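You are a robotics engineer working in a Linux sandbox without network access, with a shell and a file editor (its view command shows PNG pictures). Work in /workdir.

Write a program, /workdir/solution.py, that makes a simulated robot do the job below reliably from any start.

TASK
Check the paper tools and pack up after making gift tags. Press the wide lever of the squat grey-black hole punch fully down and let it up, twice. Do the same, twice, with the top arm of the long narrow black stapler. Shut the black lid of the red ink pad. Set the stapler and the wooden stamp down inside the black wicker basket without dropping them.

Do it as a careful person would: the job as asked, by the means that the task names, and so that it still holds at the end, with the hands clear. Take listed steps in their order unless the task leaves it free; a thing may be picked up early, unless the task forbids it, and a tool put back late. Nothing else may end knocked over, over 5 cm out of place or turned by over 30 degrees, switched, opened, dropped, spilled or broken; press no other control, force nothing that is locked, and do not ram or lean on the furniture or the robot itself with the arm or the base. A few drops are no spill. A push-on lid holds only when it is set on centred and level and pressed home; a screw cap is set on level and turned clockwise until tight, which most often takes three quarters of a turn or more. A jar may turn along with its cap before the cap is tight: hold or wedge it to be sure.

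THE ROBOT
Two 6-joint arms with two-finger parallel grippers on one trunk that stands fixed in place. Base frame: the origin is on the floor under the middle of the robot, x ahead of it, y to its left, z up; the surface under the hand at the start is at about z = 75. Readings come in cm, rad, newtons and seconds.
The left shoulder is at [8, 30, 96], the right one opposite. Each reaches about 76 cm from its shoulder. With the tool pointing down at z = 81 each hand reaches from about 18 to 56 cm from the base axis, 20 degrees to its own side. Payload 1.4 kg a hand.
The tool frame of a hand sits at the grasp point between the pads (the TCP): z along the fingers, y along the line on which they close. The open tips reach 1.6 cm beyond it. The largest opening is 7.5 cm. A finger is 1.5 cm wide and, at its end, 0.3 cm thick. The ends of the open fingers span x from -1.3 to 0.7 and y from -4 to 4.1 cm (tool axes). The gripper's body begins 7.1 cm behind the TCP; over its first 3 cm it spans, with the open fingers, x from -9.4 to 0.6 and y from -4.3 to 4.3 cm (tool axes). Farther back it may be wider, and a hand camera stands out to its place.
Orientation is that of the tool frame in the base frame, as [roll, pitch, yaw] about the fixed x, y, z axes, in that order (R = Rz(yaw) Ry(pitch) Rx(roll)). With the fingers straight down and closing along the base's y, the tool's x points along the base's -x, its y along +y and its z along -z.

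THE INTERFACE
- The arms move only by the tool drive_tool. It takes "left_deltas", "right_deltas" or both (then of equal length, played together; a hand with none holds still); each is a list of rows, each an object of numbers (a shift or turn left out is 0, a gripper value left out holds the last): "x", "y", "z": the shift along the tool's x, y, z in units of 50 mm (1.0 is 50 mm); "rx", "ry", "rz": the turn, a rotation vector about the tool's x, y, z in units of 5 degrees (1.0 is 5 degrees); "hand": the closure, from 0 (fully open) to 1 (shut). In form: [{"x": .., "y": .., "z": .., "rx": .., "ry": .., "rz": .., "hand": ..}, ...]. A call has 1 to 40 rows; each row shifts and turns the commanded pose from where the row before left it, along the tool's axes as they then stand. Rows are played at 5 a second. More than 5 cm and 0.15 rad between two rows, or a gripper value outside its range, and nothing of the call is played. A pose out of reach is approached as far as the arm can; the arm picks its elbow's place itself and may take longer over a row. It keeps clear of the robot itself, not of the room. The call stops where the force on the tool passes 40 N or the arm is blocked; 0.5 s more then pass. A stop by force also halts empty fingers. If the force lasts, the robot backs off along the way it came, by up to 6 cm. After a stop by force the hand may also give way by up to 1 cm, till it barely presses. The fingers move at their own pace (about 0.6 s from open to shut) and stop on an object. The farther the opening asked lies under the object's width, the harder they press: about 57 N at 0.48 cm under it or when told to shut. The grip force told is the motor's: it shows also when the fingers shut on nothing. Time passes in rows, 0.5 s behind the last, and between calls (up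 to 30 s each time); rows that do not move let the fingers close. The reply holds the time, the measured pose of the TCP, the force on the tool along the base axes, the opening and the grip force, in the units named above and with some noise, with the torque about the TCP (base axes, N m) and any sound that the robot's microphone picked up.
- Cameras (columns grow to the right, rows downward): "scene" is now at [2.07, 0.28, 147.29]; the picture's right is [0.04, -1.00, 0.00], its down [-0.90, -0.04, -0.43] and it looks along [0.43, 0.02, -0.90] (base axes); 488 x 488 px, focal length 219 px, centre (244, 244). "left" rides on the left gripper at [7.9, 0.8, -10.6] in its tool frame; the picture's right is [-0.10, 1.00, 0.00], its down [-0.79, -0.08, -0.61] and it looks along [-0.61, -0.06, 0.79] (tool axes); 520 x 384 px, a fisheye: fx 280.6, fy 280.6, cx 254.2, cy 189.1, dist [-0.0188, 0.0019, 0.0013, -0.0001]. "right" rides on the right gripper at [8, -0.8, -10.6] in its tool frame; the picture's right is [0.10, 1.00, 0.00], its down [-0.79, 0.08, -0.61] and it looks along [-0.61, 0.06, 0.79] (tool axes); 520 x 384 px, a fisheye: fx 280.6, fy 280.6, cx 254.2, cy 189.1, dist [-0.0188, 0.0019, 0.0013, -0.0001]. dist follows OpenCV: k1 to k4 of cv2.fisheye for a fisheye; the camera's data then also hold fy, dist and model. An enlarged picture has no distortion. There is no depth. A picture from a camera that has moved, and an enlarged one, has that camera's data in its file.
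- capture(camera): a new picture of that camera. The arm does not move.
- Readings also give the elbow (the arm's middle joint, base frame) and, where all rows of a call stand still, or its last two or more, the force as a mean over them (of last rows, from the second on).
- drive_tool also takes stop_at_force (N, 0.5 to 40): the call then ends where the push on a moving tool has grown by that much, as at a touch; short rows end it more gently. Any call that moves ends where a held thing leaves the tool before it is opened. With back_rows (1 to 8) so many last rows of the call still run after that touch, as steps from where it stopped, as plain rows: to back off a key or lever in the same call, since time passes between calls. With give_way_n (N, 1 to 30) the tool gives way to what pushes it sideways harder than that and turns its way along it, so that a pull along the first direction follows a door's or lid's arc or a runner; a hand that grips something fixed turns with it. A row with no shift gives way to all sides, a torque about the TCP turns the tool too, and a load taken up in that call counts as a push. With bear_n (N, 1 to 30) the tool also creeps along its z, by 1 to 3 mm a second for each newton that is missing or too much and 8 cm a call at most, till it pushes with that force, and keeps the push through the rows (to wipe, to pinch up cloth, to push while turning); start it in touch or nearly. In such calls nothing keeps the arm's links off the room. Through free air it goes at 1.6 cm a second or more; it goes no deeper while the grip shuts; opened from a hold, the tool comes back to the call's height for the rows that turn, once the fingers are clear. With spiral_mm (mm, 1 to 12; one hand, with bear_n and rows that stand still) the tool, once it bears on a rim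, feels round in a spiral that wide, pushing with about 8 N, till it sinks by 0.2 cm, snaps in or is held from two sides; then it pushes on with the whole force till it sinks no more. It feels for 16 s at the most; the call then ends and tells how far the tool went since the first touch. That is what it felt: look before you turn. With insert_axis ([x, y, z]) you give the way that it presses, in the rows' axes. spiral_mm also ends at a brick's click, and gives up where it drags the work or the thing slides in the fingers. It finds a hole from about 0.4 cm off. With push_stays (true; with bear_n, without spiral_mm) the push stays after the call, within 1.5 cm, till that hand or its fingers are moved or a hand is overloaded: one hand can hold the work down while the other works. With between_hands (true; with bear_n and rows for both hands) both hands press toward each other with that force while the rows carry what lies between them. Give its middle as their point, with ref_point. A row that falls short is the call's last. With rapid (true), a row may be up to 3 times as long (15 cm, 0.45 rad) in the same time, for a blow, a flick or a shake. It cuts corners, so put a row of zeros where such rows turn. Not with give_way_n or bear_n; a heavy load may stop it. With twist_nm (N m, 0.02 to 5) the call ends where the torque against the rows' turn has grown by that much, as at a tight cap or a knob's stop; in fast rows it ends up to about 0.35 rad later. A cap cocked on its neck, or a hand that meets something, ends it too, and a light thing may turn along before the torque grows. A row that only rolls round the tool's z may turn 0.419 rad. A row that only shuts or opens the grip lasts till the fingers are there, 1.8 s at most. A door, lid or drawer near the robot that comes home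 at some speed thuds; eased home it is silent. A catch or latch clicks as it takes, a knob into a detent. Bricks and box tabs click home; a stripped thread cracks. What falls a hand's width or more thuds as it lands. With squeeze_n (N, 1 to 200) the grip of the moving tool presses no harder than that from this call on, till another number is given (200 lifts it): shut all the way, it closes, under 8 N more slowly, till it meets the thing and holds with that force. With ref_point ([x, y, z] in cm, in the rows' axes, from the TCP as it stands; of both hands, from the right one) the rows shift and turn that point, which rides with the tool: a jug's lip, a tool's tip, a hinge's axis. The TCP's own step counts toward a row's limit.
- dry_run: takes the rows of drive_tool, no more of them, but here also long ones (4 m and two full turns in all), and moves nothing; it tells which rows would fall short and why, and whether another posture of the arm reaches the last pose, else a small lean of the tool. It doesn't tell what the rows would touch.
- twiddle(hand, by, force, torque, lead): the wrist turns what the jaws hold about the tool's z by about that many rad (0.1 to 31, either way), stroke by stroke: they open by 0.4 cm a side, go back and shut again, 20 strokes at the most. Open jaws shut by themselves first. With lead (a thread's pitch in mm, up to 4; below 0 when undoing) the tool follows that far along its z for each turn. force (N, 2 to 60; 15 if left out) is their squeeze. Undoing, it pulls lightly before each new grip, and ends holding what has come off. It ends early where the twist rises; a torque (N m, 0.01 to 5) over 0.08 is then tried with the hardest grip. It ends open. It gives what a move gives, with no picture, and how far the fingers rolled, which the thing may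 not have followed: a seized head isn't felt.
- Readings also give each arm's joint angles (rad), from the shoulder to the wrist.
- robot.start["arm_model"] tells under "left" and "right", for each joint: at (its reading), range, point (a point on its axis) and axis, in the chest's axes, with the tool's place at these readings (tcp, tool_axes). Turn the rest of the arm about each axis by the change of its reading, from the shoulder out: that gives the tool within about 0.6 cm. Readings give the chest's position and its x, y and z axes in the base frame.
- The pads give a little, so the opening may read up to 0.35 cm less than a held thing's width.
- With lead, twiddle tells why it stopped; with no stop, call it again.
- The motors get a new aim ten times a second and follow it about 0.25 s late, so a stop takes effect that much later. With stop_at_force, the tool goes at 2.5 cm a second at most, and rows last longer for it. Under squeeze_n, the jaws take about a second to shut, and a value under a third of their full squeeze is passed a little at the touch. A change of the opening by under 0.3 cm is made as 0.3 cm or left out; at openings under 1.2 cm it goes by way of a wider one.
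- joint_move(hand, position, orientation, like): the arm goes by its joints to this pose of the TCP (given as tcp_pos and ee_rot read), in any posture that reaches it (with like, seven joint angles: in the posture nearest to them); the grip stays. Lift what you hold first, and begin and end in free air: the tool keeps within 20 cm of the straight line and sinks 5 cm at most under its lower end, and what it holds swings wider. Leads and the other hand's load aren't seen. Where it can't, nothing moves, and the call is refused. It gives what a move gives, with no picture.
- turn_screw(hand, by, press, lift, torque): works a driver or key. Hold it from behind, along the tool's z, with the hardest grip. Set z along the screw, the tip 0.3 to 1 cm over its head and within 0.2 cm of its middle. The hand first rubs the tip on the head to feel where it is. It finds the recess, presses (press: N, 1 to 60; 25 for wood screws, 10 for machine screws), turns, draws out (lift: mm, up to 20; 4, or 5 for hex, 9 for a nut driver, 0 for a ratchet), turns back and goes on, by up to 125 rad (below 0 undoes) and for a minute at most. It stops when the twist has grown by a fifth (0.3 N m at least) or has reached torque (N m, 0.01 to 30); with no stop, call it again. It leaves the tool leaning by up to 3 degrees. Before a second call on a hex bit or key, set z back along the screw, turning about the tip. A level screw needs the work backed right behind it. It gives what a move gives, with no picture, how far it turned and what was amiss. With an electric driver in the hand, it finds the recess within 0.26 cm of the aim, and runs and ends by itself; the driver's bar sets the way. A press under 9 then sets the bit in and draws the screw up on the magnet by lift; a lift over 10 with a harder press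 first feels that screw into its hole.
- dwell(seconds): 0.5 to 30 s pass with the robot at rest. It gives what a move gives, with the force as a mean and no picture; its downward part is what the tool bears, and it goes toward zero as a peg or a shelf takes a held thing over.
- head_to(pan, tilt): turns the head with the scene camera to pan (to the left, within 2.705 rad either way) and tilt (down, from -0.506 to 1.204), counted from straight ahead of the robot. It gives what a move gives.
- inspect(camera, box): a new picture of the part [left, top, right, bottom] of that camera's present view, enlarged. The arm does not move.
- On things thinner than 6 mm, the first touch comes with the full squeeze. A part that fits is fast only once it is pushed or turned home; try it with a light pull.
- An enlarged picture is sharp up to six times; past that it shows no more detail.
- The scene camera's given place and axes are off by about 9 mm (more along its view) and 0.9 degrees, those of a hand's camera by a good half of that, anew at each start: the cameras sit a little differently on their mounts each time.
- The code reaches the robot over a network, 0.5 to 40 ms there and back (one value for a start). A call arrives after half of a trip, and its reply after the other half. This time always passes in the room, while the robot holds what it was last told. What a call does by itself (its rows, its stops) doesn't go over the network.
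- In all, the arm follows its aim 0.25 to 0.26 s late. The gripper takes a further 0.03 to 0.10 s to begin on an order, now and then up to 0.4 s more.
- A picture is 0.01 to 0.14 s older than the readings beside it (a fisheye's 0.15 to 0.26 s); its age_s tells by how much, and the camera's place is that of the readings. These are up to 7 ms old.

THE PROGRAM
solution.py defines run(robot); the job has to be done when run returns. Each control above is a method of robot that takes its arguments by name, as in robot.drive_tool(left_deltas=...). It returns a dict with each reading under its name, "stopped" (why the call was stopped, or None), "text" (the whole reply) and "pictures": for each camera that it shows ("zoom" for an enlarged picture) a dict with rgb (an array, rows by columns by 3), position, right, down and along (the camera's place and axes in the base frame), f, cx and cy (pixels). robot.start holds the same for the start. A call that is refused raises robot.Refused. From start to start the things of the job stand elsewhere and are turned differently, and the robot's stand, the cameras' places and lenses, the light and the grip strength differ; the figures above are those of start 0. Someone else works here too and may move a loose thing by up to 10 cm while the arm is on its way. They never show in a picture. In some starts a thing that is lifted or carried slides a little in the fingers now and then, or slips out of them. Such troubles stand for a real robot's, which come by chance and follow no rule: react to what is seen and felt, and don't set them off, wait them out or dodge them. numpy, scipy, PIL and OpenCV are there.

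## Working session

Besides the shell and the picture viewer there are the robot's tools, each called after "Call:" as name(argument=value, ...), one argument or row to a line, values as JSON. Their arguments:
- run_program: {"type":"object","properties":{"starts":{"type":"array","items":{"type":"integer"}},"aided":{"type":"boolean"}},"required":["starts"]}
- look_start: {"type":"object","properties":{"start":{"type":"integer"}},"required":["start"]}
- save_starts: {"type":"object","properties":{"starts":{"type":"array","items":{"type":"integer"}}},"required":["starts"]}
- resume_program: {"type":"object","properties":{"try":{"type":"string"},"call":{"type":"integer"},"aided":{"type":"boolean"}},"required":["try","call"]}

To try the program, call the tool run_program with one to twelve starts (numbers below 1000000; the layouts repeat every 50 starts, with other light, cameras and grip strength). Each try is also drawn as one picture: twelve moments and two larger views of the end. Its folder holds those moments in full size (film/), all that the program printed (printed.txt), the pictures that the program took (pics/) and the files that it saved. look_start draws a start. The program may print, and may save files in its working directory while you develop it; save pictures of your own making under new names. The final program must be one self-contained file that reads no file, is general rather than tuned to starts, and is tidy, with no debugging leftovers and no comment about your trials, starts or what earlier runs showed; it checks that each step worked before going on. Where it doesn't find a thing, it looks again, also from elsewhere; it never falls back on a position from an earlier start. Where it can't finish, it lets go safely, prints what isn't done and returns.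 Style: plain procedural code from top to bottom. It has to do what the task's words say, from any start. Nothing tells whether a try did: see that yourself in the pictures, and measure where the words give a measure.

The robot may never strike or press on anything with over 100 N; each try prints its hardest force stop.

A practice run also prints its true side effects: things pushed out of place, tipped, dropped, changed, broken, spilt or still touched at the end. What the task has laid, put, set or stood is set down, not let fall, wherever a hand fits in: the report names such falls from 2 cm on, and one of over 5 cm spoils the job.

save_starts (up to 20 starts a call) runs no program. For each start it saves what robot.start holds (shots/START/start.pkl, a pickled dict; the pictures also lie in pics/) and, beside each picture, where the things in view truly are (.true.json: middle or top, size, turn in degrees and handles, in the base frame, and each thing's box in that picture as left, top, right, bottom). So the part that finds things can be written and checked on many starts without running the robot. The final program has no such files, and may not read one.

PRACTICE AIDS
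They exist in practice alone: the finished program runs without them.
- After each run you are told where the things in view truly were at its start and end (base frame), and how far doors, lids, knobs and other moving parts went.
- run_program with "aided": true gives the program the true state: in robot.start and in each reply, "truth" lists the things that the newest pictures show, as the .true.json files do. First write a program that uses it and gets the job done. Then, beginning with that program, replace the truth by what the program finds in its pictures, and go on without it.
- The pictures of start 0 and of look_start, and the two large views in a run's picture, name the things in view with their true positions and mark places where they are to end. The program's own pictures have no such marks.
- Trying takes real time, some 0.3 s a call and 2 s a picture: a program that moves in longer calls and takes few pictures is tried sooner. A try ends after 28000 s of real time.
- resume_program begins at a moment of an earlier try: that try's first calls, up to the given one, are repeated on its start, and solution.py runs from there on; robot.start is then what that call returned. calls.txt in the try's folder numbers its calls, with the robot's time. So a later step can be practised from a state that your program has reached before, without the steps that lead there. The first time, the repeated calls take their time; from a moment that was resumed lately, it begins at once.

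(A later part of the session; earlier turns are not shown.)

```bash
cd /workdir; cat dev/p1_arm.py dev/p2_see.py
```

```text
"""Try the hole punch and the stapler, shut the ink pad, and pack the stapler and the stamp.

Things are found by fitting the outlines of simple solid models to the pictures: first
from the head, then from the working hand just before it touches them. Hand poses are
chosen among many candidates by reach and by clearance. Lengths are in cm.
"""
import cv2
import numpy as np
from scipy.ndimage import distance_transform_edt, map_coordinates
from scipy.spatial.transform import Rotation

PUNCH, STAPLER, PAD, STAMP, BASKET = "hole punch", "stapler", "ink pad", "stamp", "basket"
HANDS = ("left", "right")
TABLE = 75.0
UP = np.array([0.0, 0.0, 1.0])

# The arms. Joints are taken as: swing, shoulder, elbow, wrist pitch, wrist yaw, roll.
SWING_AXIS = {"left": np.array([6.0, 30.0, 96.0]), "right": np.array([6.0, -30.0, 96.0])}
SHOULDER_OUT, UPPER_ARM, FOREARM, WRIST, ELBOW_ZERO = 2.0, 26.4, 25.22, 7.4, 0.2401
WRIST_TO_TCP = np.array([4.41, 0.0, 16.62])
JOINT_LOW = np.array([-2.5, -1.53, ELBOW_ZERO, -1.53, -1.53, -2.05])
JOINT_HIGH = np.array([2.5, 2.05, 3.05, 1.53, 1.53, 2.05])
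JOINT_STIFFNESS = np.array([80.0, 80.0, 80.0, 11.0, 10.0, 10.0])  # N m / rad
FINGERTIP = np.array([0.0, 0.0, 1.6])
WIDE_OPEN = 7.5
NO_LOAD = np.zeros((0, 4))


# ---------------------------------------------------------------- geometry

def turn(vector):
    """Rotation matrices from rotation vectors."""
    vector = np.asarray(vector, float)
    return Rotation.from_rotvec(vector.reshape(-1, 3)).as_matrix().reshape(vector.shape + (3,))


def about(axis, angle):
    """Rotation matrices about the x, y or z axis (0, 1, 2)."""
    return turn(np.multiply.outer(angle, np.eye(3)[axis]))


def turn_between(first, second):
    """The rotation vector, in the axes of first, that leads to second."""
    return Rotation.from_matrix(first.T @ second).as_rotvec()


def unit(vector):
    return vector / np.linalg.norm(vector, axis=-1, keepdims=True)


def ramp(value, zero_at, one_at):
    return np.clip((value - zero_at) / (one_at - zero_at), 0, 1)


def grid(*axes):
    """All combinations of the given values, one to a row."""
    return np.stack(np.meshgrid(*axes, indexing="ij"), -1).reshape(-1, len(axes)).astype(float)


def attitude(heading, pitch, lean):
    """Tool orientation: fingers pitched from straight down toward the heading, then leant sideways."""
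    return about(2, heading) @ about(0, lean) @ about(1, np.pi - np.asarray(pitch))


def bearing(hand, point):
    """The direction in which the arm sees a point."""
    offset = np.asarray(point)[..., :2] - SWING_AXIS[hand][:2]
    return np.arctan2(offset[..., 1], offset[..., 0])


def joints_for(hand, pos, rot):
    """Joint angles for tool poses; poses out of reach get a straight elbow."""
    wrist = pos - rot @ WRIST_TO_TCP
    swing = bearing(hand, wrist)
    local = about(2, -swing) @ rot
    yaw = np.arcsin(np.clip(local[..., 1, 2], -1, 1))
    slope = np.arctan2(local[..., 0, 2], local[..., 2, 2]) % (2 * np.pi)
    roll = np.arctan2(local[..., 1, 0], local[..., 1, 1])
    offset = wrist - SWING_AXIS[hand]
    out = np.hypot(offset[..., 0], offset[..., 1]) - SHOULDER_OUT - WRIST * np.sin(slope)
    up = offset[..., 2] - WRIST * np.cos(slope)
    cosine = (out ** 2 + up ** 2 - UPPER_ARM ** 2 - FOREARM ** 2) / (2 * UPPER_ARM * FOREARM)
    bend = np.arccos(np.clip(cosine, -1, 1))
    shoulder = np.arctan2(out, up) - np.arctan2(FOREARM * np.sin(bend), UPPER_ARM + FOREARM * np.cos(bend))
    elbow = bend + ELBOW_ZERO
    return np.stack([swing, shoulder, elbow, slope - shoulder - elbow, yaw, roll], -1)


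def links_for(hand, joints):
    """The elbow, the wrist's pitch axis, the wrist's centre and the wrist's axes."""
    swing, shoulder, elbow, pitch = np.moveaxis(joints[..., :4], -1, 0)
    plane = about(2, swing)
    at_elbow = SWING_AXIS[hand] + SHOULDER_OUT * plane[..., 0] + UPPER_ARM * (plane @ about(1, shoulder))[..., 2]
    at_pitch = at_elbow + FOREARM * (plane @ about(1, shoulder + elbow - ELBOW_ZERO))[..., 2]
    axes = plane @ about(1, shoulder + elbow + pitch)
    return at_elbow, at_pitch, at_pitch + WRIST * axes[..., 2], axes


def pose_for(hand, joints):
    """Tool poses for joint angles."""
    _, _, wrist, axes = links_for(hand, joints)
    rot = axes @ about(0, -joints[..., 4]) @ about(2, joints[..., 5])
    return wrist + rot @ WRIST_TO_TCP, rot


def joint_room(joints):
    """The least angle that any joint has left to its end; a stretched elbow counts as an end."""
    room = np.minimum(joints - JOINT_LOW, JOINT_HIGH - joints)
    room[..., 2] = np.minimum((joints[..., 2] - ELBOW_ZERO - 0.08) / 2.5, room[..., 2])
    return room.min(-1)


def hand_points(width):
    """Balls (x, y, z, radius; tool axes) that fill a gripper opened to this width."""
    balls = []
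    finger = [(1.4, 0.4, -0.4, 0.3), (0.0, 0.5, -1.8, 0.6), (-1.5, 0.5, -3.3, 1.1),
              (-3.0, 0.5, -5.2, 1.9), (-4.6, 0.5, -8.8, 2.8), (-6.8, 0.5, -9.0, 2.8)]
    for z, near, far, thick in finger:
        for x in np.linspace(near, far, int((near - far) / 2.5) + 2):
            outer = thick * (1 - 0.4 * (near - x) / (near - far))
            balls += [(x, side * (width / 2 + outer - 0.2), z, 0.2) for side in (1, -1)]
    balls += [(x, y, -8.3, 1.3) for x in (-0.4, -4.4, -8.4) for y in (-3.3, 0, 3.3)]
    balls += [(-4.4, 0, -11.5, 3.2), (-4.4, 0, -15, 3.2), (-8.5, 0, -11, 1.8)]
    balls += [(x, 0, -11.9, 1.1) for x in (1, 3.5, 6)] + [(8.7, y, -11.5, 1.7) for y in (-0.7, 0.7)]
    return np.array(balls)


def arm_points(hand, pos, rot, balls):
    """Centres and radii of the given tool balls and of the arm's links, for many poses."""
    elbow, pitch, wrist, axes = links_for(hand, joints_for(hand, pos, rot))
    links = [elbow + (pitch - elbow) * share for share in np.linspace(0, 1, 7)]
    links += [wrist, wrist - 5.5 * axes[..., 0], (wrist + pitch) / 2]
    centres = np.concatenate([pos[:, None] + balls[:, :3] @ rot.transpose(0, 2, 1), np.stack(links, 1)], 1)
    return centres, np.r_[balls[:, 3], 5.0, [3.6] * 5, 4.2, 4.0, 4.0, 4.0]


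# ---------------------------------------------------------------- moving

def pose_of(job, hand):
    """The tool's pose as last read."""
    reading = job["reading"]
    return np.array(reading[hand + "_tcp_pos"]), Rotation.from_euler("xyz", reading[hand + "_ee_rot"]).as_matrix()


def opening_of(job, hand):
    return job["reading"][hand + "_gripper_width"]


def heard(job, sound):
    return sound in job["reading"]["text"]


def drive(job, hand, rows, **options):
    """Play rows on one arm. False if the robot stopped them early."""
    for first in range(0, len(rows), 40):
        job["reading"] = job["robot"].drive_tool(**{hand + "_deltas": rows[first:first + 40]}, **options)
        if job["reading"]["stopped"]:
            job["aim"][hand] = pose_of(job, hand)
            return False
    return True


def follow(job, hand, poses, pace=2.5, **options):
    """Lead the commanded pose through the given poses, at most pace cm to a row."""
    pos, rot = job["aim"][hand]
    rows = []
    for next_pos, next_rot in poses:
        spin = turn_between(rot, next_rot)
        count = int(max(np.linalg.norm(next_pos - pos) / pace, np.linalg.norm(spin) / 0.1)) + 1
        for index in range(count):
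            shift = (rot @ turn(spin * index / count)).T @ (next_pos - pos) / count
            values = np.r_[shift, np.degrees(spin) / count] / 5
            rows.append(dict(zip(("x", "y", "z", "rx", "ry", "rz"), values.tolist())))
        pos, rot = next_pos, next_rot
    job["aim"][hand] = (pos, rot)
    return drive(job, hand, rows + [{"z": 0.0}], **options)


def settle(job, hand, pos, tolerance=0.2):
    """Make up for sag and friction until the tool reads as being at pos."""
    for _ in range(3):
        miss = pos - pose_of(job, hand)[0]
        if np.linalg.norm(miss) < tolerance:
            break
        aim_pos, aim_rot = job["aim"][hand]
        follow(job, hand, [(aim_pos + 0.7 * np.clip(miss, -1, 1), aim_rot)], pace=0.4)


def set_opening(job, hand, width):
    drive(job, hand, [{"hand": float(np.clip(1 - width / WIDE_OPEN, 0, 1))}, {"z": 0.0}])


def pushing_aim(hand, pos, rot, force):
    """The command under which the springy arm, held at this pose, pushes down with this force."""
    joints = joints_for(hand, pos, rot)
    nudged_pos, nudged_rot = pose_for(hand, joints + 1e-4 * np.vstack([np.zeros(6), np.eye(6)]))
    height = (nudged_pos + nudged_rot @ FINGERTIP)[:, 2] / 100
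    torque = -force * (height[1:] - height[0]) / 1e-4
    return pose_for(hand, joints + torque / JOINT_STIFFNESS)


def tip_height(job, hand):
    pos, rot = pose_of(job, hand)
    return (pos + rot @ FINGERTIP)[2]

# ---------------------------------------------------------------- the things' shapes
# A shape is a list of convex parts, each given by its corners. The origin is under the
# middle of the foot. x points to the punch's grip, the stapler's hinge, the pad's hinge.

LID_HINGE, LID_LENGTH, LID_THICK = np.array([3.6, 0.0, 1.0]), 6.95, 0.8
BASKET_FOOT, BASKET_RIM, BASKET_HEIGHT, BASKET_FLOOR = np.array([16.3, 11.2]), np.array([18.4, 13.4]), 14.2, 0.6
KNOB = np.array([0.0, 0.0, 5.8])


def slab(x_from, x_to, half_width, radius, *heights):
    """A rectangle with round corners at each of the heights."""
    return np.array([[x + way * radius * np.cos(a), side * (half_width - radius + radius * np.sin(a)), z]
                     for x, way in ((x_to - radius, 1), (x_from + radius, -1)) for side in (1, -1)
                     for a in np.radians([0, 30, 60, 90]) for z in heights])


def rings(*radius_and_height):
    return np.array([[r * np.cos(a), r * np.sin(a), z] for r, z in radius_and_height
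                     for a in np.radians(np.arange(0, 360, 20))])


def stapler_shape():
    arm = [[x, side * share * half, low + (top - low) * rise]
           for x, half, low, top in [(-6.8, 0.8, 4.2, 5.3), (-6.2, 1.48, 4.4, 5.75), (-4.5, 1.67, 4.3, 5.9),
                                     (0, 1.77, 3.85, 5.6), (4, 1.66, 3.45, 4.85), (6.7, 1.56, 2.95, 4.15),
                                     (7.2, 1.0, 2.8, 3.7)]
           for side in (1, -1) for share, rise in ((1, 0), (1, 0.55), (0.75, 0.9), (0.35, 1))]
    foot = np.vstack([slab(-7.5, 7.5, 1.9, 1.2, 0.15, 0.45), slab(-7.3, 7.3, 1.7, 1.2, 0.7)])
    return [foot, slab(3.8, 6.6, 1.3, 0.2, 0.5, 3.2), np.array(arm)]


def punch_shape():
    cuts = [[[x + bulge * (1 - share ** 2), side * share * 5.3, top - drop] for side in (1, -1)
             for share, drop in ((1, 0.9), (1, 0.35), (0.8, 0.05), (0.45, 0), (0.15, 0))]
            for x, top, bulge in [(-2.95, 4.3, 0), (-0.7, 5.8, 0), (2.15, 6.9, 0), (4.3, 7.3, 0.3)]]
    foot = np.vstack([slab(-5.25, 5.25, 5.75, 1.05, 0.15, 1.05), slab(-5, 5, 5.5, 1.05, 1.4)])
    return [foot, slab(-4.5, -0.5, 5.0, 0.4, 1, 3.6)] + [np.array(a + b) for a, b in zip(cuts, cuts[1:])]


def pad_shape(lid_angle):
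    tray = np.vstack([slab(-3.55, 3.55, 5.5, 0.4, 0.05, 1.0), slab(-3.1, 3.1, 5.05, 0.1, 1.35)])
    lid = slab(-LID_LENGTH, 0.05, 5.45, 0.4, 0, LID_THICK)
    return [tray, lid @ about(1, lid_angle).T + LID_HINGE]


def stamp_shape():
    knob = rings((0.62, 4.0), (1.42, 5.7), (1.41, 6.3), (1.32, 6.6), (1.08, 6.87), (0.7, 7.08), (0.25, 7.2))
    return [slab(-2.6, 2.6, 1.6, 0.15, 0.2, 1.6), rings((0.62, 1.6), (0.62, 4.2)), knob]


def basket_shape():
    return [np.vstack([slab(-16.4, 16.4, 11.35, 2.1, 0.2), slab(-18.4, 18.4, 13.4, 2.35, 13.0, 13.8),
                       slab(-17.9, 17.9, 12.9, 2.35, BASKET_HEIGHT)])]


def finger_shape(width):
    """Both fingers as the hand's camera sees them, in tool axes."""
    parts = []
    for side in (1, -1):
        cuts = [[[x, side * (width / 2 + y), z] for x, y in ((near, inner), (near, outer), (far, inner), (far, inner + 0.15))]
                for z, near, far, inner, outer in [(1.56, 0.4, -0.5, 0.16, 0.27), (0.99, 0.58, -0.46, -0.03, 0.29),
                                                   (-1.44, 0.68, -2.27, -0.03, 0.63), (-4.47, 0.64, -5.79, 0.31, 1.92),
                                                   (-6.01, 0.72, -9.0, 0.3, 2.43)]]
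        parts += [np.array(a + b) for a, b in zip(cuts, cuts[1:])]
    return parts


SHAPES = {BASKET: basket_shape(), PAD: pad_shape(np.radians(100)), PUNCH: punch_shape(),
          STAPLER: stapler_shape(), STAMP: stamp_shape()}
COLOURS = {BASKET: ["weave"], STAMP: ["wood"], **dict.fromkeys((PAD, PUNCH, STAPLER), ["solid", "dark"])}

# Ways to rest on the table: the rotation and the origin's height. The first is upright.
UPRIGHT = (np.eye(3), 0.0)
RESTS = {STAPLER: [UPRIGHT, (about(0, np.pi / 2), 1.9), (about(0, -np.pi / 2), 1.9)],
         STAMP: [UPRIGHT, (about(0, np.radians(92)), 1.65), (about(1, np.radians(104)), 2.9)]}


def new_thing(name, x, y, yaw, rest=UPRIGHT):
    return {"name": name, "shape": SHAPES[name], "colours": COLOURS[name], "slack": 2.5 if name == BASKET else 1,
            "pos": np.array([x, y, TABLE + rest[1]]), "rot": about(2, yaw) @ rest[0], "rest": rest[1]}


def with_lid(pad, angle):
    return dict(pad, shape=pad_shape(angle), lid=angle)


def resting_at(thing, level):
    return dict(thing, pos=np.r_[thing["pos"][:2], level + thing["rest"]])


def parts_of(thing):
    return [part @ thing["rot"].T + thing["pos"] for part in thing["shape"]]


def middle_of(thing):
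    corners = np.vstack(thing["shape"])
    return thing["pos"] + thing["rot"] @ (corners.min(0) + corners.max(0)) / 2


def top_of(thing):
    corners = np.vstack(parts_of(thing))
    return corners[corners[:, 2] > corners[:, 2].max() - 1].mean(0)


def shifted(thing, x, y, yaw):
    """A copy of the thing, slid over the table and turned about its middle."""
    middle, spin = middle_of(thing), about(2, yaw)
    return dict(thing, pos=middle + spin @ (thing["pos"] - middle) + [x, y, 0], rot=spin @ thing["rot"])


def is_upright(thing):
    return thing["rot"][2, 2] > 0.9


# ---------------------------------------------------------------- pictures

def project(view, points):
    """Pixel places of points in the base frame."""
    offset = points - view["position"]
    x, y, z = offset @ view["right"], offset @ view["down"], offset @ view["along"]
    if view.get("model") == "fisheye":
        aside = np.hypot(x, y) + 1e-9
        angle = np.arctan2(aside, z)
        scale = angle * np.polyval(np.r_[view["dist"][::-1], 1], angle ** 2) / aside
    else:
        scale = 1 / np.maximum(z, 1e-3)
    return np.stack([view["cx"] + view["f"] * scale * x, view["cy"] + view.get("fy", view["f"]) * scale * y], -1)


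def sample(image, pixels, outside=np.nan):
    return map_coordinates(image, [pixels[..., 1], pixels[..., 0]], order=1, cval=outside)


def pixels_per_cm(view, point):
    return view["f"] / np.linalg.norm(point - view["position"], axis=-1)


def corrected(view, error, pivot):
    """The view with its camera turned by error[3:] about the pivot and shifted by error[:3]."""
    spin = turn(error[3:])
    return dict(view, position=pivot + spin @ (view["position"] - pivot) + error[:3],
< truncated lines 347-451 >
...       normals.append(normal[free] @ axes[:2])
    return np.vstack(points), np.vstack(normals)


def colour_of(view, thing):
    """The maps in which the thing stands out, with NaN wherever the view is blocked."""
    return [np.where(view["hidden"], np.nan, view[colour]).astype(np.float32) for colour in thing["colours"]]


def likeness(view, colour, thing, shifts, band, count=70):
    """For each shift of the thing, how well its colour ends at its outline (0 to 1), within band cm."""
    points, normals = outline(thing, view["position"], count)
    inside, outside = (project(view, points + side * band * normals + shifts[:, None]) for side in (-1, 1))
    contrast = [sample(image, inside) * (1 - 0.7 * np.nan_to_num(sample(image, outside), nan=0.5)) for image in colour]
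    return np.nan_to_num(np.max(contrast, 0), nan=0.4).mean(1)


def edge_gaps(view, colour, points, normals, reach):
    """Per outline point: pixels outward to the nearest edge, if one was found, if the place is in sight,
    and how the gap closes when the point shifts."""
    places = project(view, points)
    outward = unit(project(view, points + 0.05 * normals) - places)
    steps = np.arange(-reach - 3, reach + 3.01, 0.5)
    profiles = np.array([sample(image, places[:, None] + steps[:, None] * outward[:, None]) for image in colour])
    kernel = np.r_[np.linspace(0.3, 1, 6), 0, -np.linspace(1, 0.3, 6)] / 3.9
    fall = (np.lib.stride_tricks.sliding_window_view(profiles, 13, 2) @ kernel).max(0)
    steps = steps[6:-6]
    in_sight = ~np.isnan(fall[:, len(steps) // 2])
    fall = np.nan_to_num(fall)
    best = np.argmax(fall * (1 - 0.3 * np.abs(steps) / reach), 1)
    peak = np.clip(best, 1, len(steps) - 2)
    before, at, after = (fall[np.arange(len(peak)), peak + k] for k in (-1, 0, 1))
    gaps = steps[peak] + 0.5 * np.clip((after - before) / (2 * np.maximum(2 * at - before - after, 1e-3)), -1, 1)
    slopes = np.stack([((project(view, points + 0.01 * axis) - places) * outward).sum(1) for axis in np.eye(3)], 1)
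    return gaps, (at > 0.5) & (best == peak) & in_sight, in_sight, slopes / 0.01


def refine(view, thing, camera_doubt=(0,) * 6, thing_doubt=(3, 3, 0.3), error=(0,) * 6):
    """Fit the thing's place (x, y, yaw) and the camera's error (a shift, and a turn about the thing's top)
    to the edges in the view. The doubts tell how far each may be off.
    Gives the thing, the view put right, and the error."""
    doubt = np.maximum(np.r_[camera_doubt, thing_doubt], 1e-5)
    change, pivot, colour = np.r_[error, 0.0, 0.0, 0.0], top_of(thing), colour_of(view, thing)
    for reach_cm in (1.0, 1.0, 0.7, 0.7, 0.5, 0.5, 0.35, 0.35, 0.35):
        seen_from, trial = corrected(view, change[:6], pivot), shifted(thing, *change[6:])
        points, normals = outline(trial, seen_from["position"], 140)
        scale = thing["slack"] * pixels_per_cm(seen_from, middle_of(trial))
        reach = max(reach_cm * scale, 2.5)
        gaps, found, _, slopes = edge_gaps(seen_from, colour, points, normals, reach)
        jacobian = np.c_[-slopes, -np.cross(points - pivot - change[:3], slopes),
                         slopes[:, :2], np.cross(points - middle_of(trial), slopes)[:, 2]]
        weights = found / (1 + (gaps / (0.4 * reach)) ** 2) ** 2 / (0.2 * scale) ** 2
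        change += np.linalg.solve(np.diag(doubt ** -2) + jacobian.T @ (jacobian * weights[:, None]),
                                  jacobian.T @ (weights * gaps) - change / doubt ** 2)
    return shifted(thing, *change[6:]), corrected(view, change[:6], pivot), change[:6]


def agreement(view, thing, tolerance=0.25):
    """The share of the thing's outline in sight that lies on an edge, and the share that is in sight."""
    points, normals = outline(thing, view["position"], 140)
    allowed = max(tolerance * thing["slack"] * pixels_per_cm(view, middle_of(thing)), 1.2)
    gaps, found, in_sight, _ = edge_gaps(view, colour_of(view, thing), points, normals, 2 * allowed)
    return (found * np.exp(-(gaps / allowed) ** 2 / 2)).sum() / max(in_sight.sum(), 1), in_sight.mean()


def search_near(view, thing, distance, angle):
    """The best match for the thing within a distance and an angle of where it is thought to be."""
    colour = colour_of(view, thing)
    steps = np.arange(-distance, distance + 0.01, 0.5)
    shifts = grid(steps, steps, [0])
    best = []
    for yaw in np.radians(np.arange(-angle, angle + 1, 5)):
        scores = likeness(view, colour, shifted(thing, 0, 0, yaw), shifts, 0.45)
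        scores -= 0.03 * np.linalg.norm(shifts, axis=1) / distance + 0.05 * abs(yaw)
        best.append((scores.max(), *shifts[scores.argmax(), :2], yaw))
    return shifted(thing, *max(best)[1:])


def search_table(job, view, thing):
    """The best matches for a thing anywhere on the table, in any direction, best first."""
    colour = colour_of(view, thing)
    big = thing["name"] == BASKET
    step, band = (1.6, 1.3) if big else (0.5, 0.4) if thing["name"] == STAMP else (0.8, 0.65)
    middle = middle_of(thing)
    spots = grid(np.arange(22, 86, step), np.arange(-56, 66, step), [middle[2]])
    spots = spots[table_room(job, spots) > -1]
    patch = int(pixels_per_cm(view, spots.mean(0)) * (8 if big else 1.5)) + 1
    key, least = (view["red"], 0.1) if thing.get("lid") else (np.nan_to_num(colour[0]), 0.45)
    spots = spots[sample(cv2.blur(key, (patch, patch)), project(view, spots), 0) > least]
    tiles = np.unique(np.floor(spots / 20), axis=0, return_inverse=True)[1].ravel()
    matches = []
    for tile in np.unique(tiles):
        here = spots[tiles == tile]
        for yaw in np.radians(np.arange(0, 180, 6) if big else np.arange(0, 360, 10)):
            trial = shifted(thing, *(here.mean(0) - middle)[:2], yaw)
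            scores = likeness(view, colour, trial, here - here.mean(0), band)
            matches.append((scores.max(), *(here[scores.argmax()] - middle)[:2], yaw))
    best = []
    for match in sorted(matches, reverse=True):
        if len(best) < 3 and all(np.hypot(match[1] - m[1], match[2] - m[2]) > 4 for m in best):
            best.append(match)
    return [(score, shifted(thing, x, y, yaw)) for score, x, y, yaw in best]


# ---------------------------------------------------------------- keeping track of the table

ROOM_ORIGIN, ROOM_SIZE = np.array([5.0, -75.0, TABLE]), (100, 151, 46)  # a grid of 1 cm cells


def table_room(job, points):
    """How far points lie inside the table's edge."""
    return map_coordinates(job["table"], np.moveaxis((points - ROOM_ORIGIN)[..., :2], -1, 0), order=1, mode="nearest")


def floor_cells():
    return (grid(np.arange(ROOM_SIZE[0]), np.arange(ROOM_SIZE[1]), [0]) + ROOM_ORIGIN).reshape(*ROOM_SIZE[:2], 3)


def map_table(job):
    """Find the cloth-covered top in the head's whole picture."""
    view = job["head_picture"]
    cloth = sample(colour_maps(view["rgb"])["cloth"], project(view, floor_cells()), 0) > 0.7
    cloth = cv2.morphologyEx(cloth.astype(np.uint8), cv2.MORPH_OPEN, np.ones((3, 3), np.uint8))
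    top = np.zeros(cloth.shape, np.uint8)
    if cloth.any():
        cv2.fillConvexPoly(top, cv2.convexHull(cv2.findNonZero(cloth)), 1)
    job["table"] = distance_transform_edt(top) - distance_transform_edt(1 - top)


def map_clutter(job, view):
    """Distances to whatever else stands on the table, taken to be as tall as it looks."""
    other = (view["solid"] + view["wood"] > 0.6) & ~view["hidden"]
    for thing in job["things"].values():
        other &= ~silhouette(view, parts_of(thing), 6.0 if thing["name"] == BASKET else 1.2)
    other = cv2.morphologyEx(other.astype(np.float32), cv2.MORPH_OPEN, np.ones((5, 5), np.uint8))
    other = cv2.dilate(other, np.ones((3, 3), np.uint8))
    cells = floor_cells()
    standing, height = job["table"] > 3, np.zeros(ROOM_SIZE[:2])
    for level in range(9):
        standing &= sample(other, project(view, cells + level * UP), 0) > 0.5
        height += standing
    height[standing] = 40
    filled = np.arange(ROOM_SIZE[2]) < height[..., None]
    filled[-1, -1, 0] = True
    job["clutter"] = distance_transform_edt(~filled).astype(np.float32) - 0.5


def without(view, things):
    """The view with these things counted as blocking it."""
    hidden = view["hidden"].copy()
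    for thing in things:
        hidden |= silhouette(view, parts_of(thing), 0.3)
    return dict(view, hidden=hidden)


def ink_shown(view, pad):
    ink = grid(np.linspace(-2.4, 2.4, 7), np.linspace(-4, 4, 7), [1.35]) @ pad["rot"].T + pad["pos"]
    return sample(view["red"], project(view, ink), 0).mean()


def merit(view, thing, tolerance=0.25):
    """How well a thing fits a view from the head; a pad has to show as much ink as its lid leaves bare."""
    score, in_sight = agreement(view, thing, tolerance)
    if thing["name"] == PAD:
        score *= 1 - ramp(abs(ink_shown(view, thing) - ramp(thing["lid"], 0.15, 0.7)), 0.3, 1)
    return score * ramp(in_sight, 0.2, 0.4)


def lid_fitted(view, pad):
    """The pad with the angle of its lid as it shows in the view."""
    trials = [with_lid(pad, angle) for angle in np.radians(np.r_[0, 4:150:6])]
    trials = [refine(view, trial)[0] for trial in sorted(trials, key=lambda trial: -merit(view, trial, 0.4))[:4]]
    return max(trials, key=lambda trial: merit(view, trial, 0.15))


def inspected(job, thing, known):
    """Fit a thing, both ways round, to an enlarged picture from the head. Gives the merit and the thing."""
    view = without(head_view(job, np.vstack(parts_of(thing)), 5.0), known)
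    fits = [refine(view, search_near(view, shifted(thing, 0, 0, yaw), 2.5, 10))[0] for yaw in (0, np.pi)]
    if thing["name"] == PAD:
        fits = [lid_fitted(view, fit) for fit in fits]
    best = fits[int(merit(view, fits[1], 0.15) > merit(view, fits[0], 0.15) + 0.02)]
    return merit(view, best), best


def discover(job, view, name, before):
    """Find a thing where it was before, else anywhere on the table, upright or fallen over. None if it isn't seen."""
    known = on_table(job)
    best = inspected(job, before, known) if before else (0, None)
    starts = [new_thing(name, 0, 0, 0, rest) for rest in RESTS.get(name, [UPRIGHT])]
    if name == PAD:
        starts = [with_lid(starts[0], angle) for angle in np.radians([100, 0])]
    for start in starts:
        for likely, thing in search_table(job, without(view, known), start) if best[0] < 0.75 else ():
            if likely > 0.55 and best[0] < 0.75:
                best = max(best, inspected(job, thing, known), key=lambda fit: fit[0])
    return best[1] if best[0] > 0.5 else None


def locate(job, names):
    """Bring the places of these things up to date, from the head; those not found are forgotten.
    Gives the view of the table."""
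    view = head_view(job, grid([26, 84], [-46, 60], [TABLE]), 0)
    things, doubtful = job["things"], {}
    for name in names:
        doubtful[name] = resting_at(things.pop(name), TABLE) if name in things else None
        if doubtful[name]:
            clear = without(view, on_table(job))
            thing = refine(clear, search_near(clear, doubtful[name], 1.5, 5))[0]
            if merit(clear, thing) > 0.75:
                things[name] = thing
                del doubtful[name]
    for name, before in doubtful.items():
        thing = discover(job, view, name, before)
        if thing:
            things[name] = thing
    for name, (pos, rot, length) in job["packed"].items() if BASKET in things else ():
        axes = things[BASKET]["rot"] @ about(2, np.pi * (things[BASKET]["rot"][:, 0] @ length < 0))
        things[name] = dict(things[name], pos=things[BASKET]["pos"] + axes @ pos, rot=axes @ rot)
    return view


def on_table(job):
    return [thing for name, thing in job["things"].items() if name not in job["packed"]]


def note_packed(job, thing):
    """Remember how a thing lies in the basket, so that it can be moved along with it."""
    basket = job["things"][BASKET]
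    job["things"][thing["name"]] = thing
    job["packed"][thing["name"]] = ((thing["pos"] - basket["pos"]) @ basket["rot"], basket["rot"].T @ thing["rot"],
                                    basket["rot"][:, 0])


def camera_mount(view, pos, rot, width):
    """How well the open fingers' outline fits, and how far it shows the camera to sit off its given place."""
    fingers = {"shape": finger_shape(width), "colours": ["dark"], "slack": 1, "pos": pos, "rot": rot}
    steps = np.arange(-1.8, 1.81, 0.3)
    shifts = grid(steps, steps[2:-2], steps) @ rot.T
    shift = shifts[likeness(view, [view["dark"]], fingers, shifts, 0.2).argmax()]
    view = dict(view, position=view["position"] - shift, hidden=np.zeros(view["dark"].shape, bool))
    _, view, error = refine(view, fingers, (0.6, 0.6, 0.6, 0, 0, 0), (0, 0, 0))
    return agreement(view, fingers, 0.1)[0], rot.T @ (error[:3] - shift)


def hand_view(job, hand):
    """A picture from a hand's camera, taken once the arm has come to rest."""
    drive(job, hand, [{"z": 0.0}])
    view = job["robot"].capture(camera=hand)["pictures"][hand]
    view = dict(view, **colour_maps(view["rgb"]))
    pos, rot = pose_of(job, hand)
    width = opening_of(job, hand)
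    if width > WIDE_OPEN - 0.3:
        job["mount"][hand] = max(job["mount"][hand], camera_mount(view, pos, rot, width), key=lambda fit: fit[0])
    view["position"] = view["position"] + rot @ job["mount"][hand][1]
    return dict(view, hidden=own_hand_mask(view, pos, rot, width))


def fit_from_hand(view, thing, tool_rot):
    """Fit a thing near its expected place to a hand's view. A hand held out sideways sags below its
    reading, so the thing may seem to float. Gives the merit and the thing as placed for the readings."""
    thing, sag = resting_at(thing, TABLE), 0.35 + 1.1 * (1 - tool_rot[2, 2] ** 2)
    fits = []
    for drop in sag * np.array([-0.5, 0.3, 1.1, 1.9]):
        guess = search_near(dict(view, position=view["position"] - drop * UP), thing, 4.5, 15)
        fit, seen_from, error = refine(view, guess, (0, 0, sag, 0.07, 0.07, 0), error=(0, 0, -drop, 0, 0, 0))
        score, in_sight = agreement(seen_from, fit)
        fits.append((score * ramp(in_sight, 0.3, 0.5) - 0.015 * (error[2] / sag) ** 2, resting_at(fit, TABLE - error[2])))
    return max(fits, key=lambda fit: fit[0])


def sight_from_hand(job, hand, thing):
    """The thing as the hand's camera finds it, or None."""
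    score, seen = fit_from_hand(hand_view(job, hand), thing, pose_of(job, hand)[1])
    return seen if score > 0.5 else None


def align_head(job, expected, seen):
    """Shift the head's picture of the table toward where the hands find things."""
    job["head_misses"].append(job["head_error"] + (middle_of(seen) - middle_of(expected)) * [1, 1, 0])
    shift = np.median(job["head_misses"], axis=0) - job["head_error"]
    job["head_error"] = job["head_error"] + shift
    job["things"] = {name: dict(thing, pos=thing["pos"] + shift) for name, thing in job["things"].items()}
```

```bash
cd /workdir; cat dev/p3_plan.py; cat dev/build.sh dev/hook.py dev/sum.sh
```

```text
# ---------------------------------------------------------------- room to move

OUT_OF_QUESTION = 100.0  # poses that cost this much are out of reach or run into something


def box_distance(points, low, high):
    beyond = np.maximum(low - points, points - high)
    return np.linalg.norm(np.maximum(beyond, 0), axis=-1) + np.minimum(beyond.max(-1), 0)


def basket_depth(basket, points):
    """How far points lie inside the outer face of the basket's wall."""
    local = (points - basket["pos"]) @ basket["rot"]
    half = BASKET_FOOT + (BASKET_RIM - BASKET_FOOT) * ramp(local[..., 2:], 0, BASKET_HEIGHT) - 2
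    return 2 - box_distance(local[..., :2], -half, half)


def distance_to(thing, points):
    local = (points - thing["pos"]) @ thing["rot"]
    if thing["name"] != BASKET:
        return np.min([box_distance(local, part.min(0), part.max(0)) for part in thing["shape"]], 0)
    aside, above = np.abs(basket_depth(thing, points) - 0.6) - 0.6, local[..., 2] - BASKET_HEIGHT
    wall = np.where(above > 0, np.hypot(np.maximum(aside, 0), above), aside)
    handle = np.hypot(np.abs(local[..., 0]) - 17.8, np.hypot(local[..., 1], np.maximum(above, 0)) - 5.3) - 0.6
    return np.minimum(wall, np.maximum(handle, -above))


def all_but(job, name):
    return [thing for thing in job["things"].values() if thing["name"] != name]


def clutter_distance(job, points):
    return map_coordinates(job["clutter"], np.moveaxis(points - ROOM_ORIGIN, -1, 0), order=1, mode="nearest")


def strain(job, hand, pos, rot, things, width, load=NO_LOAD, margin=0.0):
    """The cost of tool poses: for joints near their ends, and for coming near things, clutter or the table."""
    room = joint_room(joints_for(hand, pos, rot))
    cost = 5 * ramp(room, 0.2, 0.02) ** 2 + OUT_OF_QUESTION * (room < 0.02) * (1.02 - room)
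    within = np.flatnonzero(room > -0.1)
    centres, radii = arm_points(hand, pos[within], rot[within], np.vstack([load, hand_points(width)]))
    doubt = np.minimum(0.06 * np.linalg.norm(centres - pos[within, None], axis=-1), 1.0)
    gaps = np.full(doubt.shape, 9.0)
    for thing in things:
        near = np.linalg.norm(centres - middle_of(thing), axis=-1) < (34 if thing["name"] == BASKET else 17)
        gaps[near] = np.minimum(gaps[near], distance_to(thing, centres[near]))
    gaps -= radii
    height = (centres[..., 2] - TABLE - radii - doubt)[:, len(load):].min(1)
    clutter = (clutter_distance(job, centres) - radii - doubt).min(1)
    cost[within] += (3 * np.maximum(2 + margin - (gaps - doubt).min(1), 0) ** 2 + 8 * np.maximum(1 - height, 0) ** 2
                     + 1.5 * np.clip(2 + margin - clutter, 0, 6) ** 2
                     + OUT_OF_QUESTION * ((gaps.min(1) < 0.1) | (height < 0)))
    return cost


def raised(hand, pos, rot, lifts):
    """Poses above the given one, pitched or drawn in no more than the joints demand."""
    pitch, back = grid(np.radians(np.arange(0, 61, 3)), np.arange(0, 15, 1.5)).T
    outward = about(2, bearing(hand, pos))[:, 0]
    rots = turn(pitch[:, None] * np.cross(outward, UP)) @ rot
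    places = pos + np.multiply.outer(lifts, UP)[:, None] - back[:, None] * outward
    wanted = min(0.08, joint_room(joints_for(hand, pos[None], rot[None]))[0])
    room = joint_room(joints_for(hand, places, np.broadcast_to(rots, places.shape + (3,))))
    best = (6 * pitch + 0.7 * back + 300 * np.maximum(wanted - room, 0)).argmin(1)
    return places[np.arange(len(lifts)), best], rots[best]


def swing(hand, first, last):
    """Poses from first to last with the joints turning evenly, and without a dip on the way."""
    ends = joints_for(hand, np.array([first[0], last[0]]), np.array([first[1], last[1]]))
    count = int(max(np.linalg.norm(last[0] - first[0]) / 2.5, np.abs(ends[1] - ends[0]).max() / 0.1)) + 2
    pos, rot = pose_for(hand, np.linspace(ends[0], ends[1], count))
    pos[:, 2] = np.maximum(pos[:, 2], np.linspace(first[0][2], last[0][2], count))
    return pos, rot


def plan_route(job, hand, goal, things):
    """Up, across and down to the goal, no higher than needed. Gives the cost and the poses."""
    start, width, load = job["aim"][hand], opening_of(job, hand), job["load"][hand]
    routes = []
    for level in TABLE + np.arange(0, 38, 3):
        (up_pos, up_rot), (down_pos, down_rot) = (
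            raised(hand, *end, np.linspace(0, level - end[0][2], int((level - end[0][2]) / 3) + 2)
                   if level > end[0][2] else np.zeros(1)) for end in (start, goal))
        across = swing(hand, (up_pos[-1], up_rot[-1]), (down_pos[-1], down_rot[-1]))
        pos = np.concatenate([up_pos[1:], across[0][1:], down_pos[-2::-1]])
        rot = np.concatenate([up_rot[1:], across[1][1:], down_rot[-2::-1]])
        length = np.linalg.norm(np.diff(np.vstack([start[0], pos]), axis=0), axis=1).sum()
        margin = min(0.25 * np.linalg.norm(goal[0] - start[0]), 2.5)
        cost = (strain(job, hand, pos, rot, things, width, load).max()
                + 0.5 * strain(job, hand, across[0] - 0.5 * margin * UP, across[1], things, width, load, margin).max())
        routes.append((cost + 0.15 * length, list(zip(pos, rot))))
    return min(routes, key=lambda route: route[0])


# ---------------------------------------------------------------- choosing poses

# For each lever: where to press, a point on its axis, and how far it turns about y.
LEVERS = {PUNCH: (np.array([3.5, 0, 7.15]), np.array([-2.9, 0, 3.4]), np.radians(16)),
          STAPLER: (np.array([-4.3, 0, 5.9]), np.array([5.85, 0, 2.4]), np.radians(-9))}


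def plan_look(job, hand, thing, rot):
    """A pose close to the thing from which the hand's camera sees it whole."""
    aside, away, up = grid([-2, 0, 2, 4], np.arange(5, 19, 1.5), [0, 3, 6]).T
    pos = middle_of(thing) - aside[:, None] * rot[:, 0] - away[:, None] * rot[:, 2] + up[:, None] * UP
    corners = (np.vstack(parts_of(thing)) - pos[:, None]) @ rot
    slope = (8 - corners[..., 0]) / (corners[..., 2] + 10.6)
    unseen = ((slope < 0.08) | (slope > 1.4)).mean(1)
    cost = strain(job, hand, pos, np.tile(rot, (len(pos), 1, 1)), all_but(job, None), WIDE_OPEN, margin=1.5)
    return pos[(cost + 25 * unseen + 0.6 * np.linalg.norm(pos - middle_of(thing), axis=1)).argmin()], rot


def plan_press(job, hand, name):
    """How to stand the shut fingers on a lever: under the wrist, so that the push goes straight down."""
    thing = job["things"][name]
    grip, axis, angle = LEVERS[name]
    top, bottom = (thing["pos"] + thing["rot"] @ (axis + about(1, a) @ (grip - axis)) for a in (0.0, angle))
    heading, pitch, lean = np.radians(grid(np.arange(-90, 91, 15), np.arange(-10, 46, 3), np.arange(-30, 31, 6))).T
    rot = attitude(bearing(hand, top) + heading, pitch, lean)
    pos = bottom - rot @ FINGERTIP
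    wrist = links_for(hand, joints_for(hand, pos, rot))[1]
    cost = 0.04 * ((wrist - bottom)[:, :2] ** 2).sum(1) + np.abs(heading) + 4 * (1 + rot[:, 2, 2])
    cost += np.maximum(*(strain(job, hand, pos + lift * UP, rot, all_but(job, name), 0.0) for lift in (0, 4)))
    return {"cost": cost.min(), "hand": hand, "rot": rot[cost.argmin()], "top": top, "bottom": bottom}


def plan_lid(job, hand, name):
    """A sweep of the shut fingers that hooks the lid from behind and follows it down."""
    pad = job["things"][name]
    angles = np.linspace(pad["lid"] + 0.3, 0, 13)
    side, heading, first, last = grid([-2, 0, 2], np.radians(np.arange(-45, 46, 15)),
                                      np.radians(np.arange(0, 61, 5)), np.radians(np.arange(0, 46, 5))).T[..., None]
    pitch = last + (first - last) * np.linspace(1, 0, len(angles))
    rot = attitude(np.arctan2(pad["rot"][1, 0], pad["rot"][0, 0]) + heading + 0 * pitch, pitch, 0 * pitch)
    lid = pad["rot"] @ about(1, angles)
    edge = pad["pos"] + pad["rot"] @ LID_HINGE + lid @ [-LID_LENGTH, 0, LID_THICK] + side[..., None] * pad["rot"][:, 1]
    fingers = rot[..., 2]
    on_edge = (fingers * lid[..., 2]).sum(-1, keepdims=True) > 0
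    pos = edge + 2.2 * np.where(on_edge, fingers, lid[..., 0]) - rot @ (FINGERTIP + [0.4, 0, 0])
    some = slice(None, None, 3)
    cost = strain(job, hand, pos[:, some].reshape(-1, 3), rot[:, some].reshape(-1, 3, 3), all_but(job, name), 0.0)
    cost = cost.reshape(len(pos), -1).max(1) + (0.3 * np.abs(side) + 2 * np.abs(heading) + 3 * first + 4 * last)[:, 0]
    best = cost.argmin()
    return {"cost": cost[best], "hand": hand, "rot": rot[best, 0], "sweep": list(zip(pos[best], rot[best]))}


def load_of(thing, pos, rot):
    """Balls, in tool axes, on the corners and edges of a held thing."""
    boxes = [grid(np.linspace(low[0], high[0], int((high[0] - low[0]) / 3.5) + 2), *zip(low[1:], high[1:]))
             for low, high in ((part.min(0), part.max(0)) for part in thing["shape"][::2])]
    points = (np.vstack(boxes) @ thing["rot"].T + thing["pos"] - pos) @ rot
    return np.c_[points, np.zeros(len(points))]


def plan_grasps(job, hand, thing):
    """The best grasp for each pitch of the fingers: the stapler across its arm, the stamp by its knob."""
    upright = is_upright(thing)
    if thing["name"] == STAPLER:
        point, width = (np.array([0.3, 0, 4.5]), 3.5) if upright else (np.array([1.0, 0, 2.7]), 5.3)
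    else:
        point, width = KNOB, 2.9
    point = thing["pos"] + thing["rot"] @ point
    if thing["name"] == STAMP and upright:
        headings, leans, lean_cost = bearing(hand, point) + np.radians(np.arange(-90, 91, 15)), np.arange(-40, 41, 10), 12
    else:
        length = thing["rot"][:, 0 if thing["name"] == STAPLER else 2]
        headings, leans, lean_cost = np.arctan2(length[1], length[0]) + [0, np.pi], np.arange(-24, 25, 4), 120
    heading, pitch, lean, depth, spare = grid(headings, np.radians(np.arange(-40, 66, 5)), np.radians(leans),
                                              [-1.2, -0.4, 0.4], [2.0, 3.4]).T
    rot = attitude(heading, pitch, lean)
    pos = point - np.einsum("nij,nj->ni", rot, np.c_[0.4 * depth - 0.35, 0 * depth, depth])
    cost = lean_cost * lean ** 2 + 2 * pitch ** 2 + 1.5 * (3.4 - spare)
    cost += 3 * (depth + (1.2 if thing["name"] == STAPLER else 0.6)) ** 2
    openings = np.minimum(width + spare, WIDE_OPEN)
    for opening in np.unique(openings):
        these = np.flatnonzero(openings == opening)
        cost[these] += np.maximum(*(strain(job, hand, pos[these] - back * rot[these, :, 2], rot[these],
                                           all_but(job, thing["name"]), opening) for back in (0, 3.5)))
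    best = [np.flatnonzero(pitch == value)[cost[pitch == value].argmin()] for value in np.unique(pitch)]
    return [{"cost": cost[i], "hand": hand, "pos": pos[i], "rot": rot[i], "opening": openings[i], "width": width}
            for i in sorted(best, key=lambda i: cost[i]) if cost[i] < OUT_OF_QUESTION]


def plan_placings(job, thing, grasp, spots, spot_cost, count):
    """The best few ways to set the grasped thing down on one of the spots, the way down included."""
    hand, middle, others = grasp["hand"], middle_of(thing), all_but(job, thing["name"])
    index, yaw = grid(np.arange(len(spots)), np.radians(np.arange(0, 360, 15))).T
    index, spin = index.astype(int), about(2, yaw)
    shifts = spots[index] - [middle[0], middle[1], thing["pos"][2] - thing["rest"]]
    pos, rot = middle + shifts + spin @ (grasp["pos"] - middle), spin @ grasp["rot"]
    load, opening = load_of(thing, grasp["pos"], grasp["rot"]), grasp["width"] + 2
    liking = spot_cost(spots[index], spin @ thing["rot"])
    cost = liking + strain(job, hand, pos, rot, others, opening, load, 1.0)
    placings = []
    for i in np.argsort(cost)[:4 * count]:
        column = raised(hand, pos[i], rot[i], np.arange(3, 19 if spots[0, 2] > TABLE else 7, 3.0))
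        way_down = strain(job, hand, *column, others, opening, load, 1.0).max()
        placings.append({"cost": max(cost[i], liking[i] + way_down), "pos": pos[i], "rot": rot[i],
                         "thing": resting_at(shifted(thing, *shifts[i, :2], yaw[i]), spots[0, 2])})
    return sorted(placings, key=lambda placing: placing["cost"])[:count]


def plan_into_basket(job, thing, grasp):
    """Where in the basket to set the thing; the first thing goes toward one end, to leave room."""
    basket = job["things"][BASKET]
    spots = grid(np.arange(-12, 12.1, 2), np.arange(-6, 6.1, 2), [BASKET_FLOOR]) @ basket["rot"].T + basket["pos"]
    spots[:, 2] = TABLE + BASKET_FLOOR

    def spot_cost(places, _):
        return 4 * ramp(np.abs((places - basket["pos"]) @ basket["rot"][:, 0]), 6, 0) * (not job["packed"])

    return plan_placings(job, thing, grasp, spots, spot_cost, 2)[0]


def plan_onto_table(job, thing, grasp, count):
    """Free places on the table from which the arm on the basket's side can take the thing with ease."""
    basket = job["things"][BASKET]
    packer = min(HANDS, key=lambda hand: np.linalg.norm(basket["pos"] - SWING_AXIS[hand]))
    spots = grid(np.arange(28, 70, 2.5), np.arange(-30, 31, 2.5), [TABLE])
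    spots = spots[(table_room(job, spots) > 4) & (basket_depth(basket, spots) < -5)]
    corners = np.vstack(thing["shape"])[::4]

    def spot_cost(places, rots):
        offset = (places - SWING_AXIS[packer])[:, :2]
        askew = 1 - (unit(offset) * rots[:, :2, 0]).sum(1) ** 2
        edge = table_room(job, places[:, None] + corners @ rots.transpose(0, 2, 1)).min(1)
        return (0.03 * np.maximum(np.linalg.norm(offset, axis=1) - 42, 0) ** 2 + 3 * np.maximum(4 - edge, 0) ** 2
                + 6 * askew * (thing["name"] == STAPLER) + 6 * ramp(distance_to(basket, places + 12 * UP), 11, 3))

    return plan_placings(job, thing, grasp, spots, spot_cost, count)


def plan_direct(job, thing, hands):
    """The best grasp and placing that take the thing straight into the basket."""
    best = {"cost": np.inf}
    for hand in hands:
        for grasp in plan_grasps(job, hand, thing)[:10]:
            if grasp["cost"] < best["cost"]:
                placing = plan_into_basket(job, thing, grasp)
                if grasp["cost"] + placing["cost"] < best["cost"]:
                    best = dict(grasp, cost=grasp["cost"] + placing["cost"], placing=placing, to_basket=True)
    return best


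def plan_carry(job, hand, name):
    """Straight into the basket if that is easy, else first to a better place on the table."""
    thing = job["things"][name]
    best = plan_direct(job, thing, [hand])
    for grasp in plan_grasps(job, hand, thing)[:2]:
        if grasp["cost"] + 12 < best["cost"]:
            for placing in plan_onto_table(job, thing, grasp, 2):
                cost = grasp["cost"] + placing["cost"] + 6
                if cost < best["cost"]:
                    cost += plan_direct(job, placing["thing"], HANDS)["cost"]
                if cost < best["cost"]:
                    best = dict(grasp, cost=cost, placing=placing, to_basket=False)
    return best
#!/bin/bash
cd /workdir/dev
for f in p1_arm p2_see p3_plan p4_job; do cat $f.py; [ $f != p4_job ] && echo; done > ../solution.py
[ "$1" = dev ] && cat hook.py >> ../solution.py
python3 -m py_compile ../solution.py && rm -rf ../__pycache__

# ======== DEV HOOK
import pickle, time
TN={PUNCH:('hole punch',-90),STAPLER:('stapler',0),PAD:('ink pad',90),STAMP:('boo stamp',0),BASKET:('boo basket',0)}
D={'T':{},'log':[],'views':[],'job':None}
def say(*a):
    t=D['job']['reading'].get('t',0) if D['job'] else 0
    D['log'].append((f'{t:.0f} '+' '.join(str(x) for x in a)).replace('np.float64','').replace(', ',',').replace('.0,',',').replace('.0]',']').replace("'",''))
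def rr(v,n=1): return np.round(np.asarray(v,float),n).tolist()
def terr(th):
    if th is None: return 'None'
    t=D['T'].get(TN[th['name']][0])
    y=np.degrees(np.arctan2(th['rot'][1,0],th['rot'][0,0]))
    if not t: return f"{th['name'][-5:]}@{rr(th['pos'][:2])}{y:.0f}"
    y=(y-t['yaw']-TN[th['name']][1]+180)%360-180
    if th['name'] in(STAMP,BASKET): y=(y+90)%180-90
    return f"{th['name'][-5:]}{rr(th['pos'][:2]-t['centre'][:2])}{y:.0f}"+('' if is_upright(th) else 'LYING')
def now(k): return D['T'].get(k,{}).get('now')
class Spy:
    def __init__(s,r): s.r=r; s.start=r.start; s.Refused=r.Refused; s.n=0; s.note(r.start)
    def note(s,o):
        for t in o.get('truth') or []:
            old=D['T'].get(t['name'])
            if old and 'size' in t and 'tag' not in t['name'] and (np.linalg.norm(np.array(old['centre'])-t['centre'])>0.5 or abs(old.get('tilt',0)-t.get('tilt',0))>5) and not any(len(l) for l in D['job']['load'].values()):
                say('  MOVED',t['name'],old['centre'],old['yaw'],'->',t['centre'],t['yaw'],'tilt',t.get('tilt'),'call',s.n)
            D['T'][t['name']]=t
    def __getattr__(s,k):
        def f(**a):
            o=getattr(s.r,k)(**a); s.n+=1; s.note(o); D['n']=s.n
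            if o.get('stopped') and 'as much as was asked' not in o['stopped']: say('  STOP',s.n,str(o['stopped'])[:230])
            for l in o.get('text','').split('\n'):
                if any(w in l.lower() for w in('sound','heard','click','thud')): say('  SND',s.n,l[7:40])
            return o
        return f
def wrap(name,after=None,before=None):
    f=globals()[name]
    def g(*a,**k):
        if before: before(*a,**k)
        r=f(*a,**k)
        if after: after(r,*a,**k)
        return r
    globals()[name]=g
def tilt(rot): return int(np.degrees(np.arccos(-rot[2,2])))
def keep(tag,view,things):
    im=view['rgb'][...,::-1].copy(); im[view['hidden']]=im[view['hidden']]*.7+40
    for th,col in things:
        if th is not None:
            for q in project(view,outline(th,view['position'],140)[0]): cv2.circle(im,tuple(np.clip(q,-999,999).astype(int).tolist()),1,col,-1)
    cv2.imwrite(f"v{D['n']:03d}_{tag}.jpg",im)
wrap('get_ready',before=lambda job:D.update(job=job),after=lambda r,job:say('mount',{h:(round(m[0],2),rr(m[1])) for h,m in job['mount'].items()}))
wrap('locate',lambda r,job,names:(say('locate',D['n'],' '.join(terr(job['things'].get(n)) for n in names)),keep('head',r,[(t,(0,0,255)) for t in job['things'].values()])))
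wrap('hand_view',lambda r,job,h:D.update(hv=r,hvp=pose_of(job,h)))
wrap('fit_from_hand',lambda r,*a:D.update(fit=r))
def _s(r,job,h,th):
    sc,f=D['fit']
    say('sight',D['n'],h,terr(f),'z',round(f['pos'][2]-f['rest']-TABLE,1),round(sc,2),'mount',round(job['mount'][h][0],2)); keep('hand',D['hv'],[(th,(255,0,0)),(f,(0,0,255))])
    pickle.dump(({k:D['hv'][k] for k in D['hv'] if k not in('cloth','wood','solid','dark','red','weave')},D['hvp'],th),open(f"s{D['n']:03d}.pkl",'wb'))
wrap('sight_from_hand',_s)
wrap('approach',lambda r,job,n,p:say('plan',D['n'],n,r and (r['hand'],round(r['cost'],1),tilt(r['rot']),r.get('to_basket',''))))
wrap('plan_route',lambda r,job,h,*a:say('  ROUTE',D['n'],h,round(r[0],1)) if r[0]>30 else None)
def _t(r,job,h):
    D.setdefault('pp',[]).append(f"{r-TABLE:.2f}/{job['reading'][h+'_ft_force'][2]:.0f}N/{max(now('hole punch lever') or 0,now('stapler arm') or 0)}")
wrap('tip_height',_t)
wrap('press_once',lambda r,job,p:say('press',r,round(p['bottom'][2]-TABLE,2),D.pop('pp'),'up',now('hole punch lever'),now('stapler arm')))
wrap('sweep_lid',lambda r,job,p:say('lid',D['n'],now('ink pad lid'),D.pop('pp',None)))
wrap('inspected',lambda r,*a:say('  insp',terr(r[1]),round(r[0],2),int(np.degrees(r[1].get('lid',0))) or ''))
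wrap('pick_up',lambda r,job,n,p:say('pick',D['n'],n,bool(r),'w',opening_of(job,p['hand']),D['T'].get(TN[n][0],{}).get('centre'),D['T'].get(TN[n][0],{}).get('tilt')))
wrap('follow',lambda r,job,h,*a,**k:D.setdefault('zz',[]).append(f"{pose_of(job,h)[0][2]-job['aim'][h][0][2]:.1f}/{pose_of(job,h)[0][2]-TABLE:.1f}/{job['reading'][h+'_ft_force'][2]:.0f}N/{(D['T'].get(TN[D['nm']][0],{}).get('foot_top_z') or [0])[0]-75:.1f}") if D.get('nm') else None)
def _d(r,job,p,pl):
    D['nm']=None; say('   lower',D.pop('zz')[-7:])
    t=D['T'].get(TN[pl['thing']['name']][0],{})
    say('down',D['n'],r,'cost',round(pl['cost'],1),'dz',rr(pose_of(job,p['hand'])[0]-pl['pos']),'F',rr(job['reading'][p['hand']+'_ft_force'],0),'w',opening_of(job,p['hand']),terr(pl['thing']),t.get('foot_top_z'),t.get('tilt'),now('stapler arm'))
wrap('set_down',_d,lambda job,p,pl:D.update(nm=pl['thing']['name']))
_run=run
def run(robot):
    t0=time.time()
    try: _run(Spy(robot))
    finally:
        say('end calls',D.get('n'),'wall',int(time.time()-t0)); open('log.txt','w').write('\n'.join(D['log'])+'\n')
#!/bin/bash
# compact digest of run logs: sum.sh 013
for d in /workdir/runs/$1_start*; do echo "== ${d##*/} $(tail -1 $d/log.txt)"
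grep -E "${2:-STOP|MOVED|ROUTE|None|False [0-9w]|LYING|pick|down|lower}" $d/log.txt | cut -c1-${3:-170}; done
```

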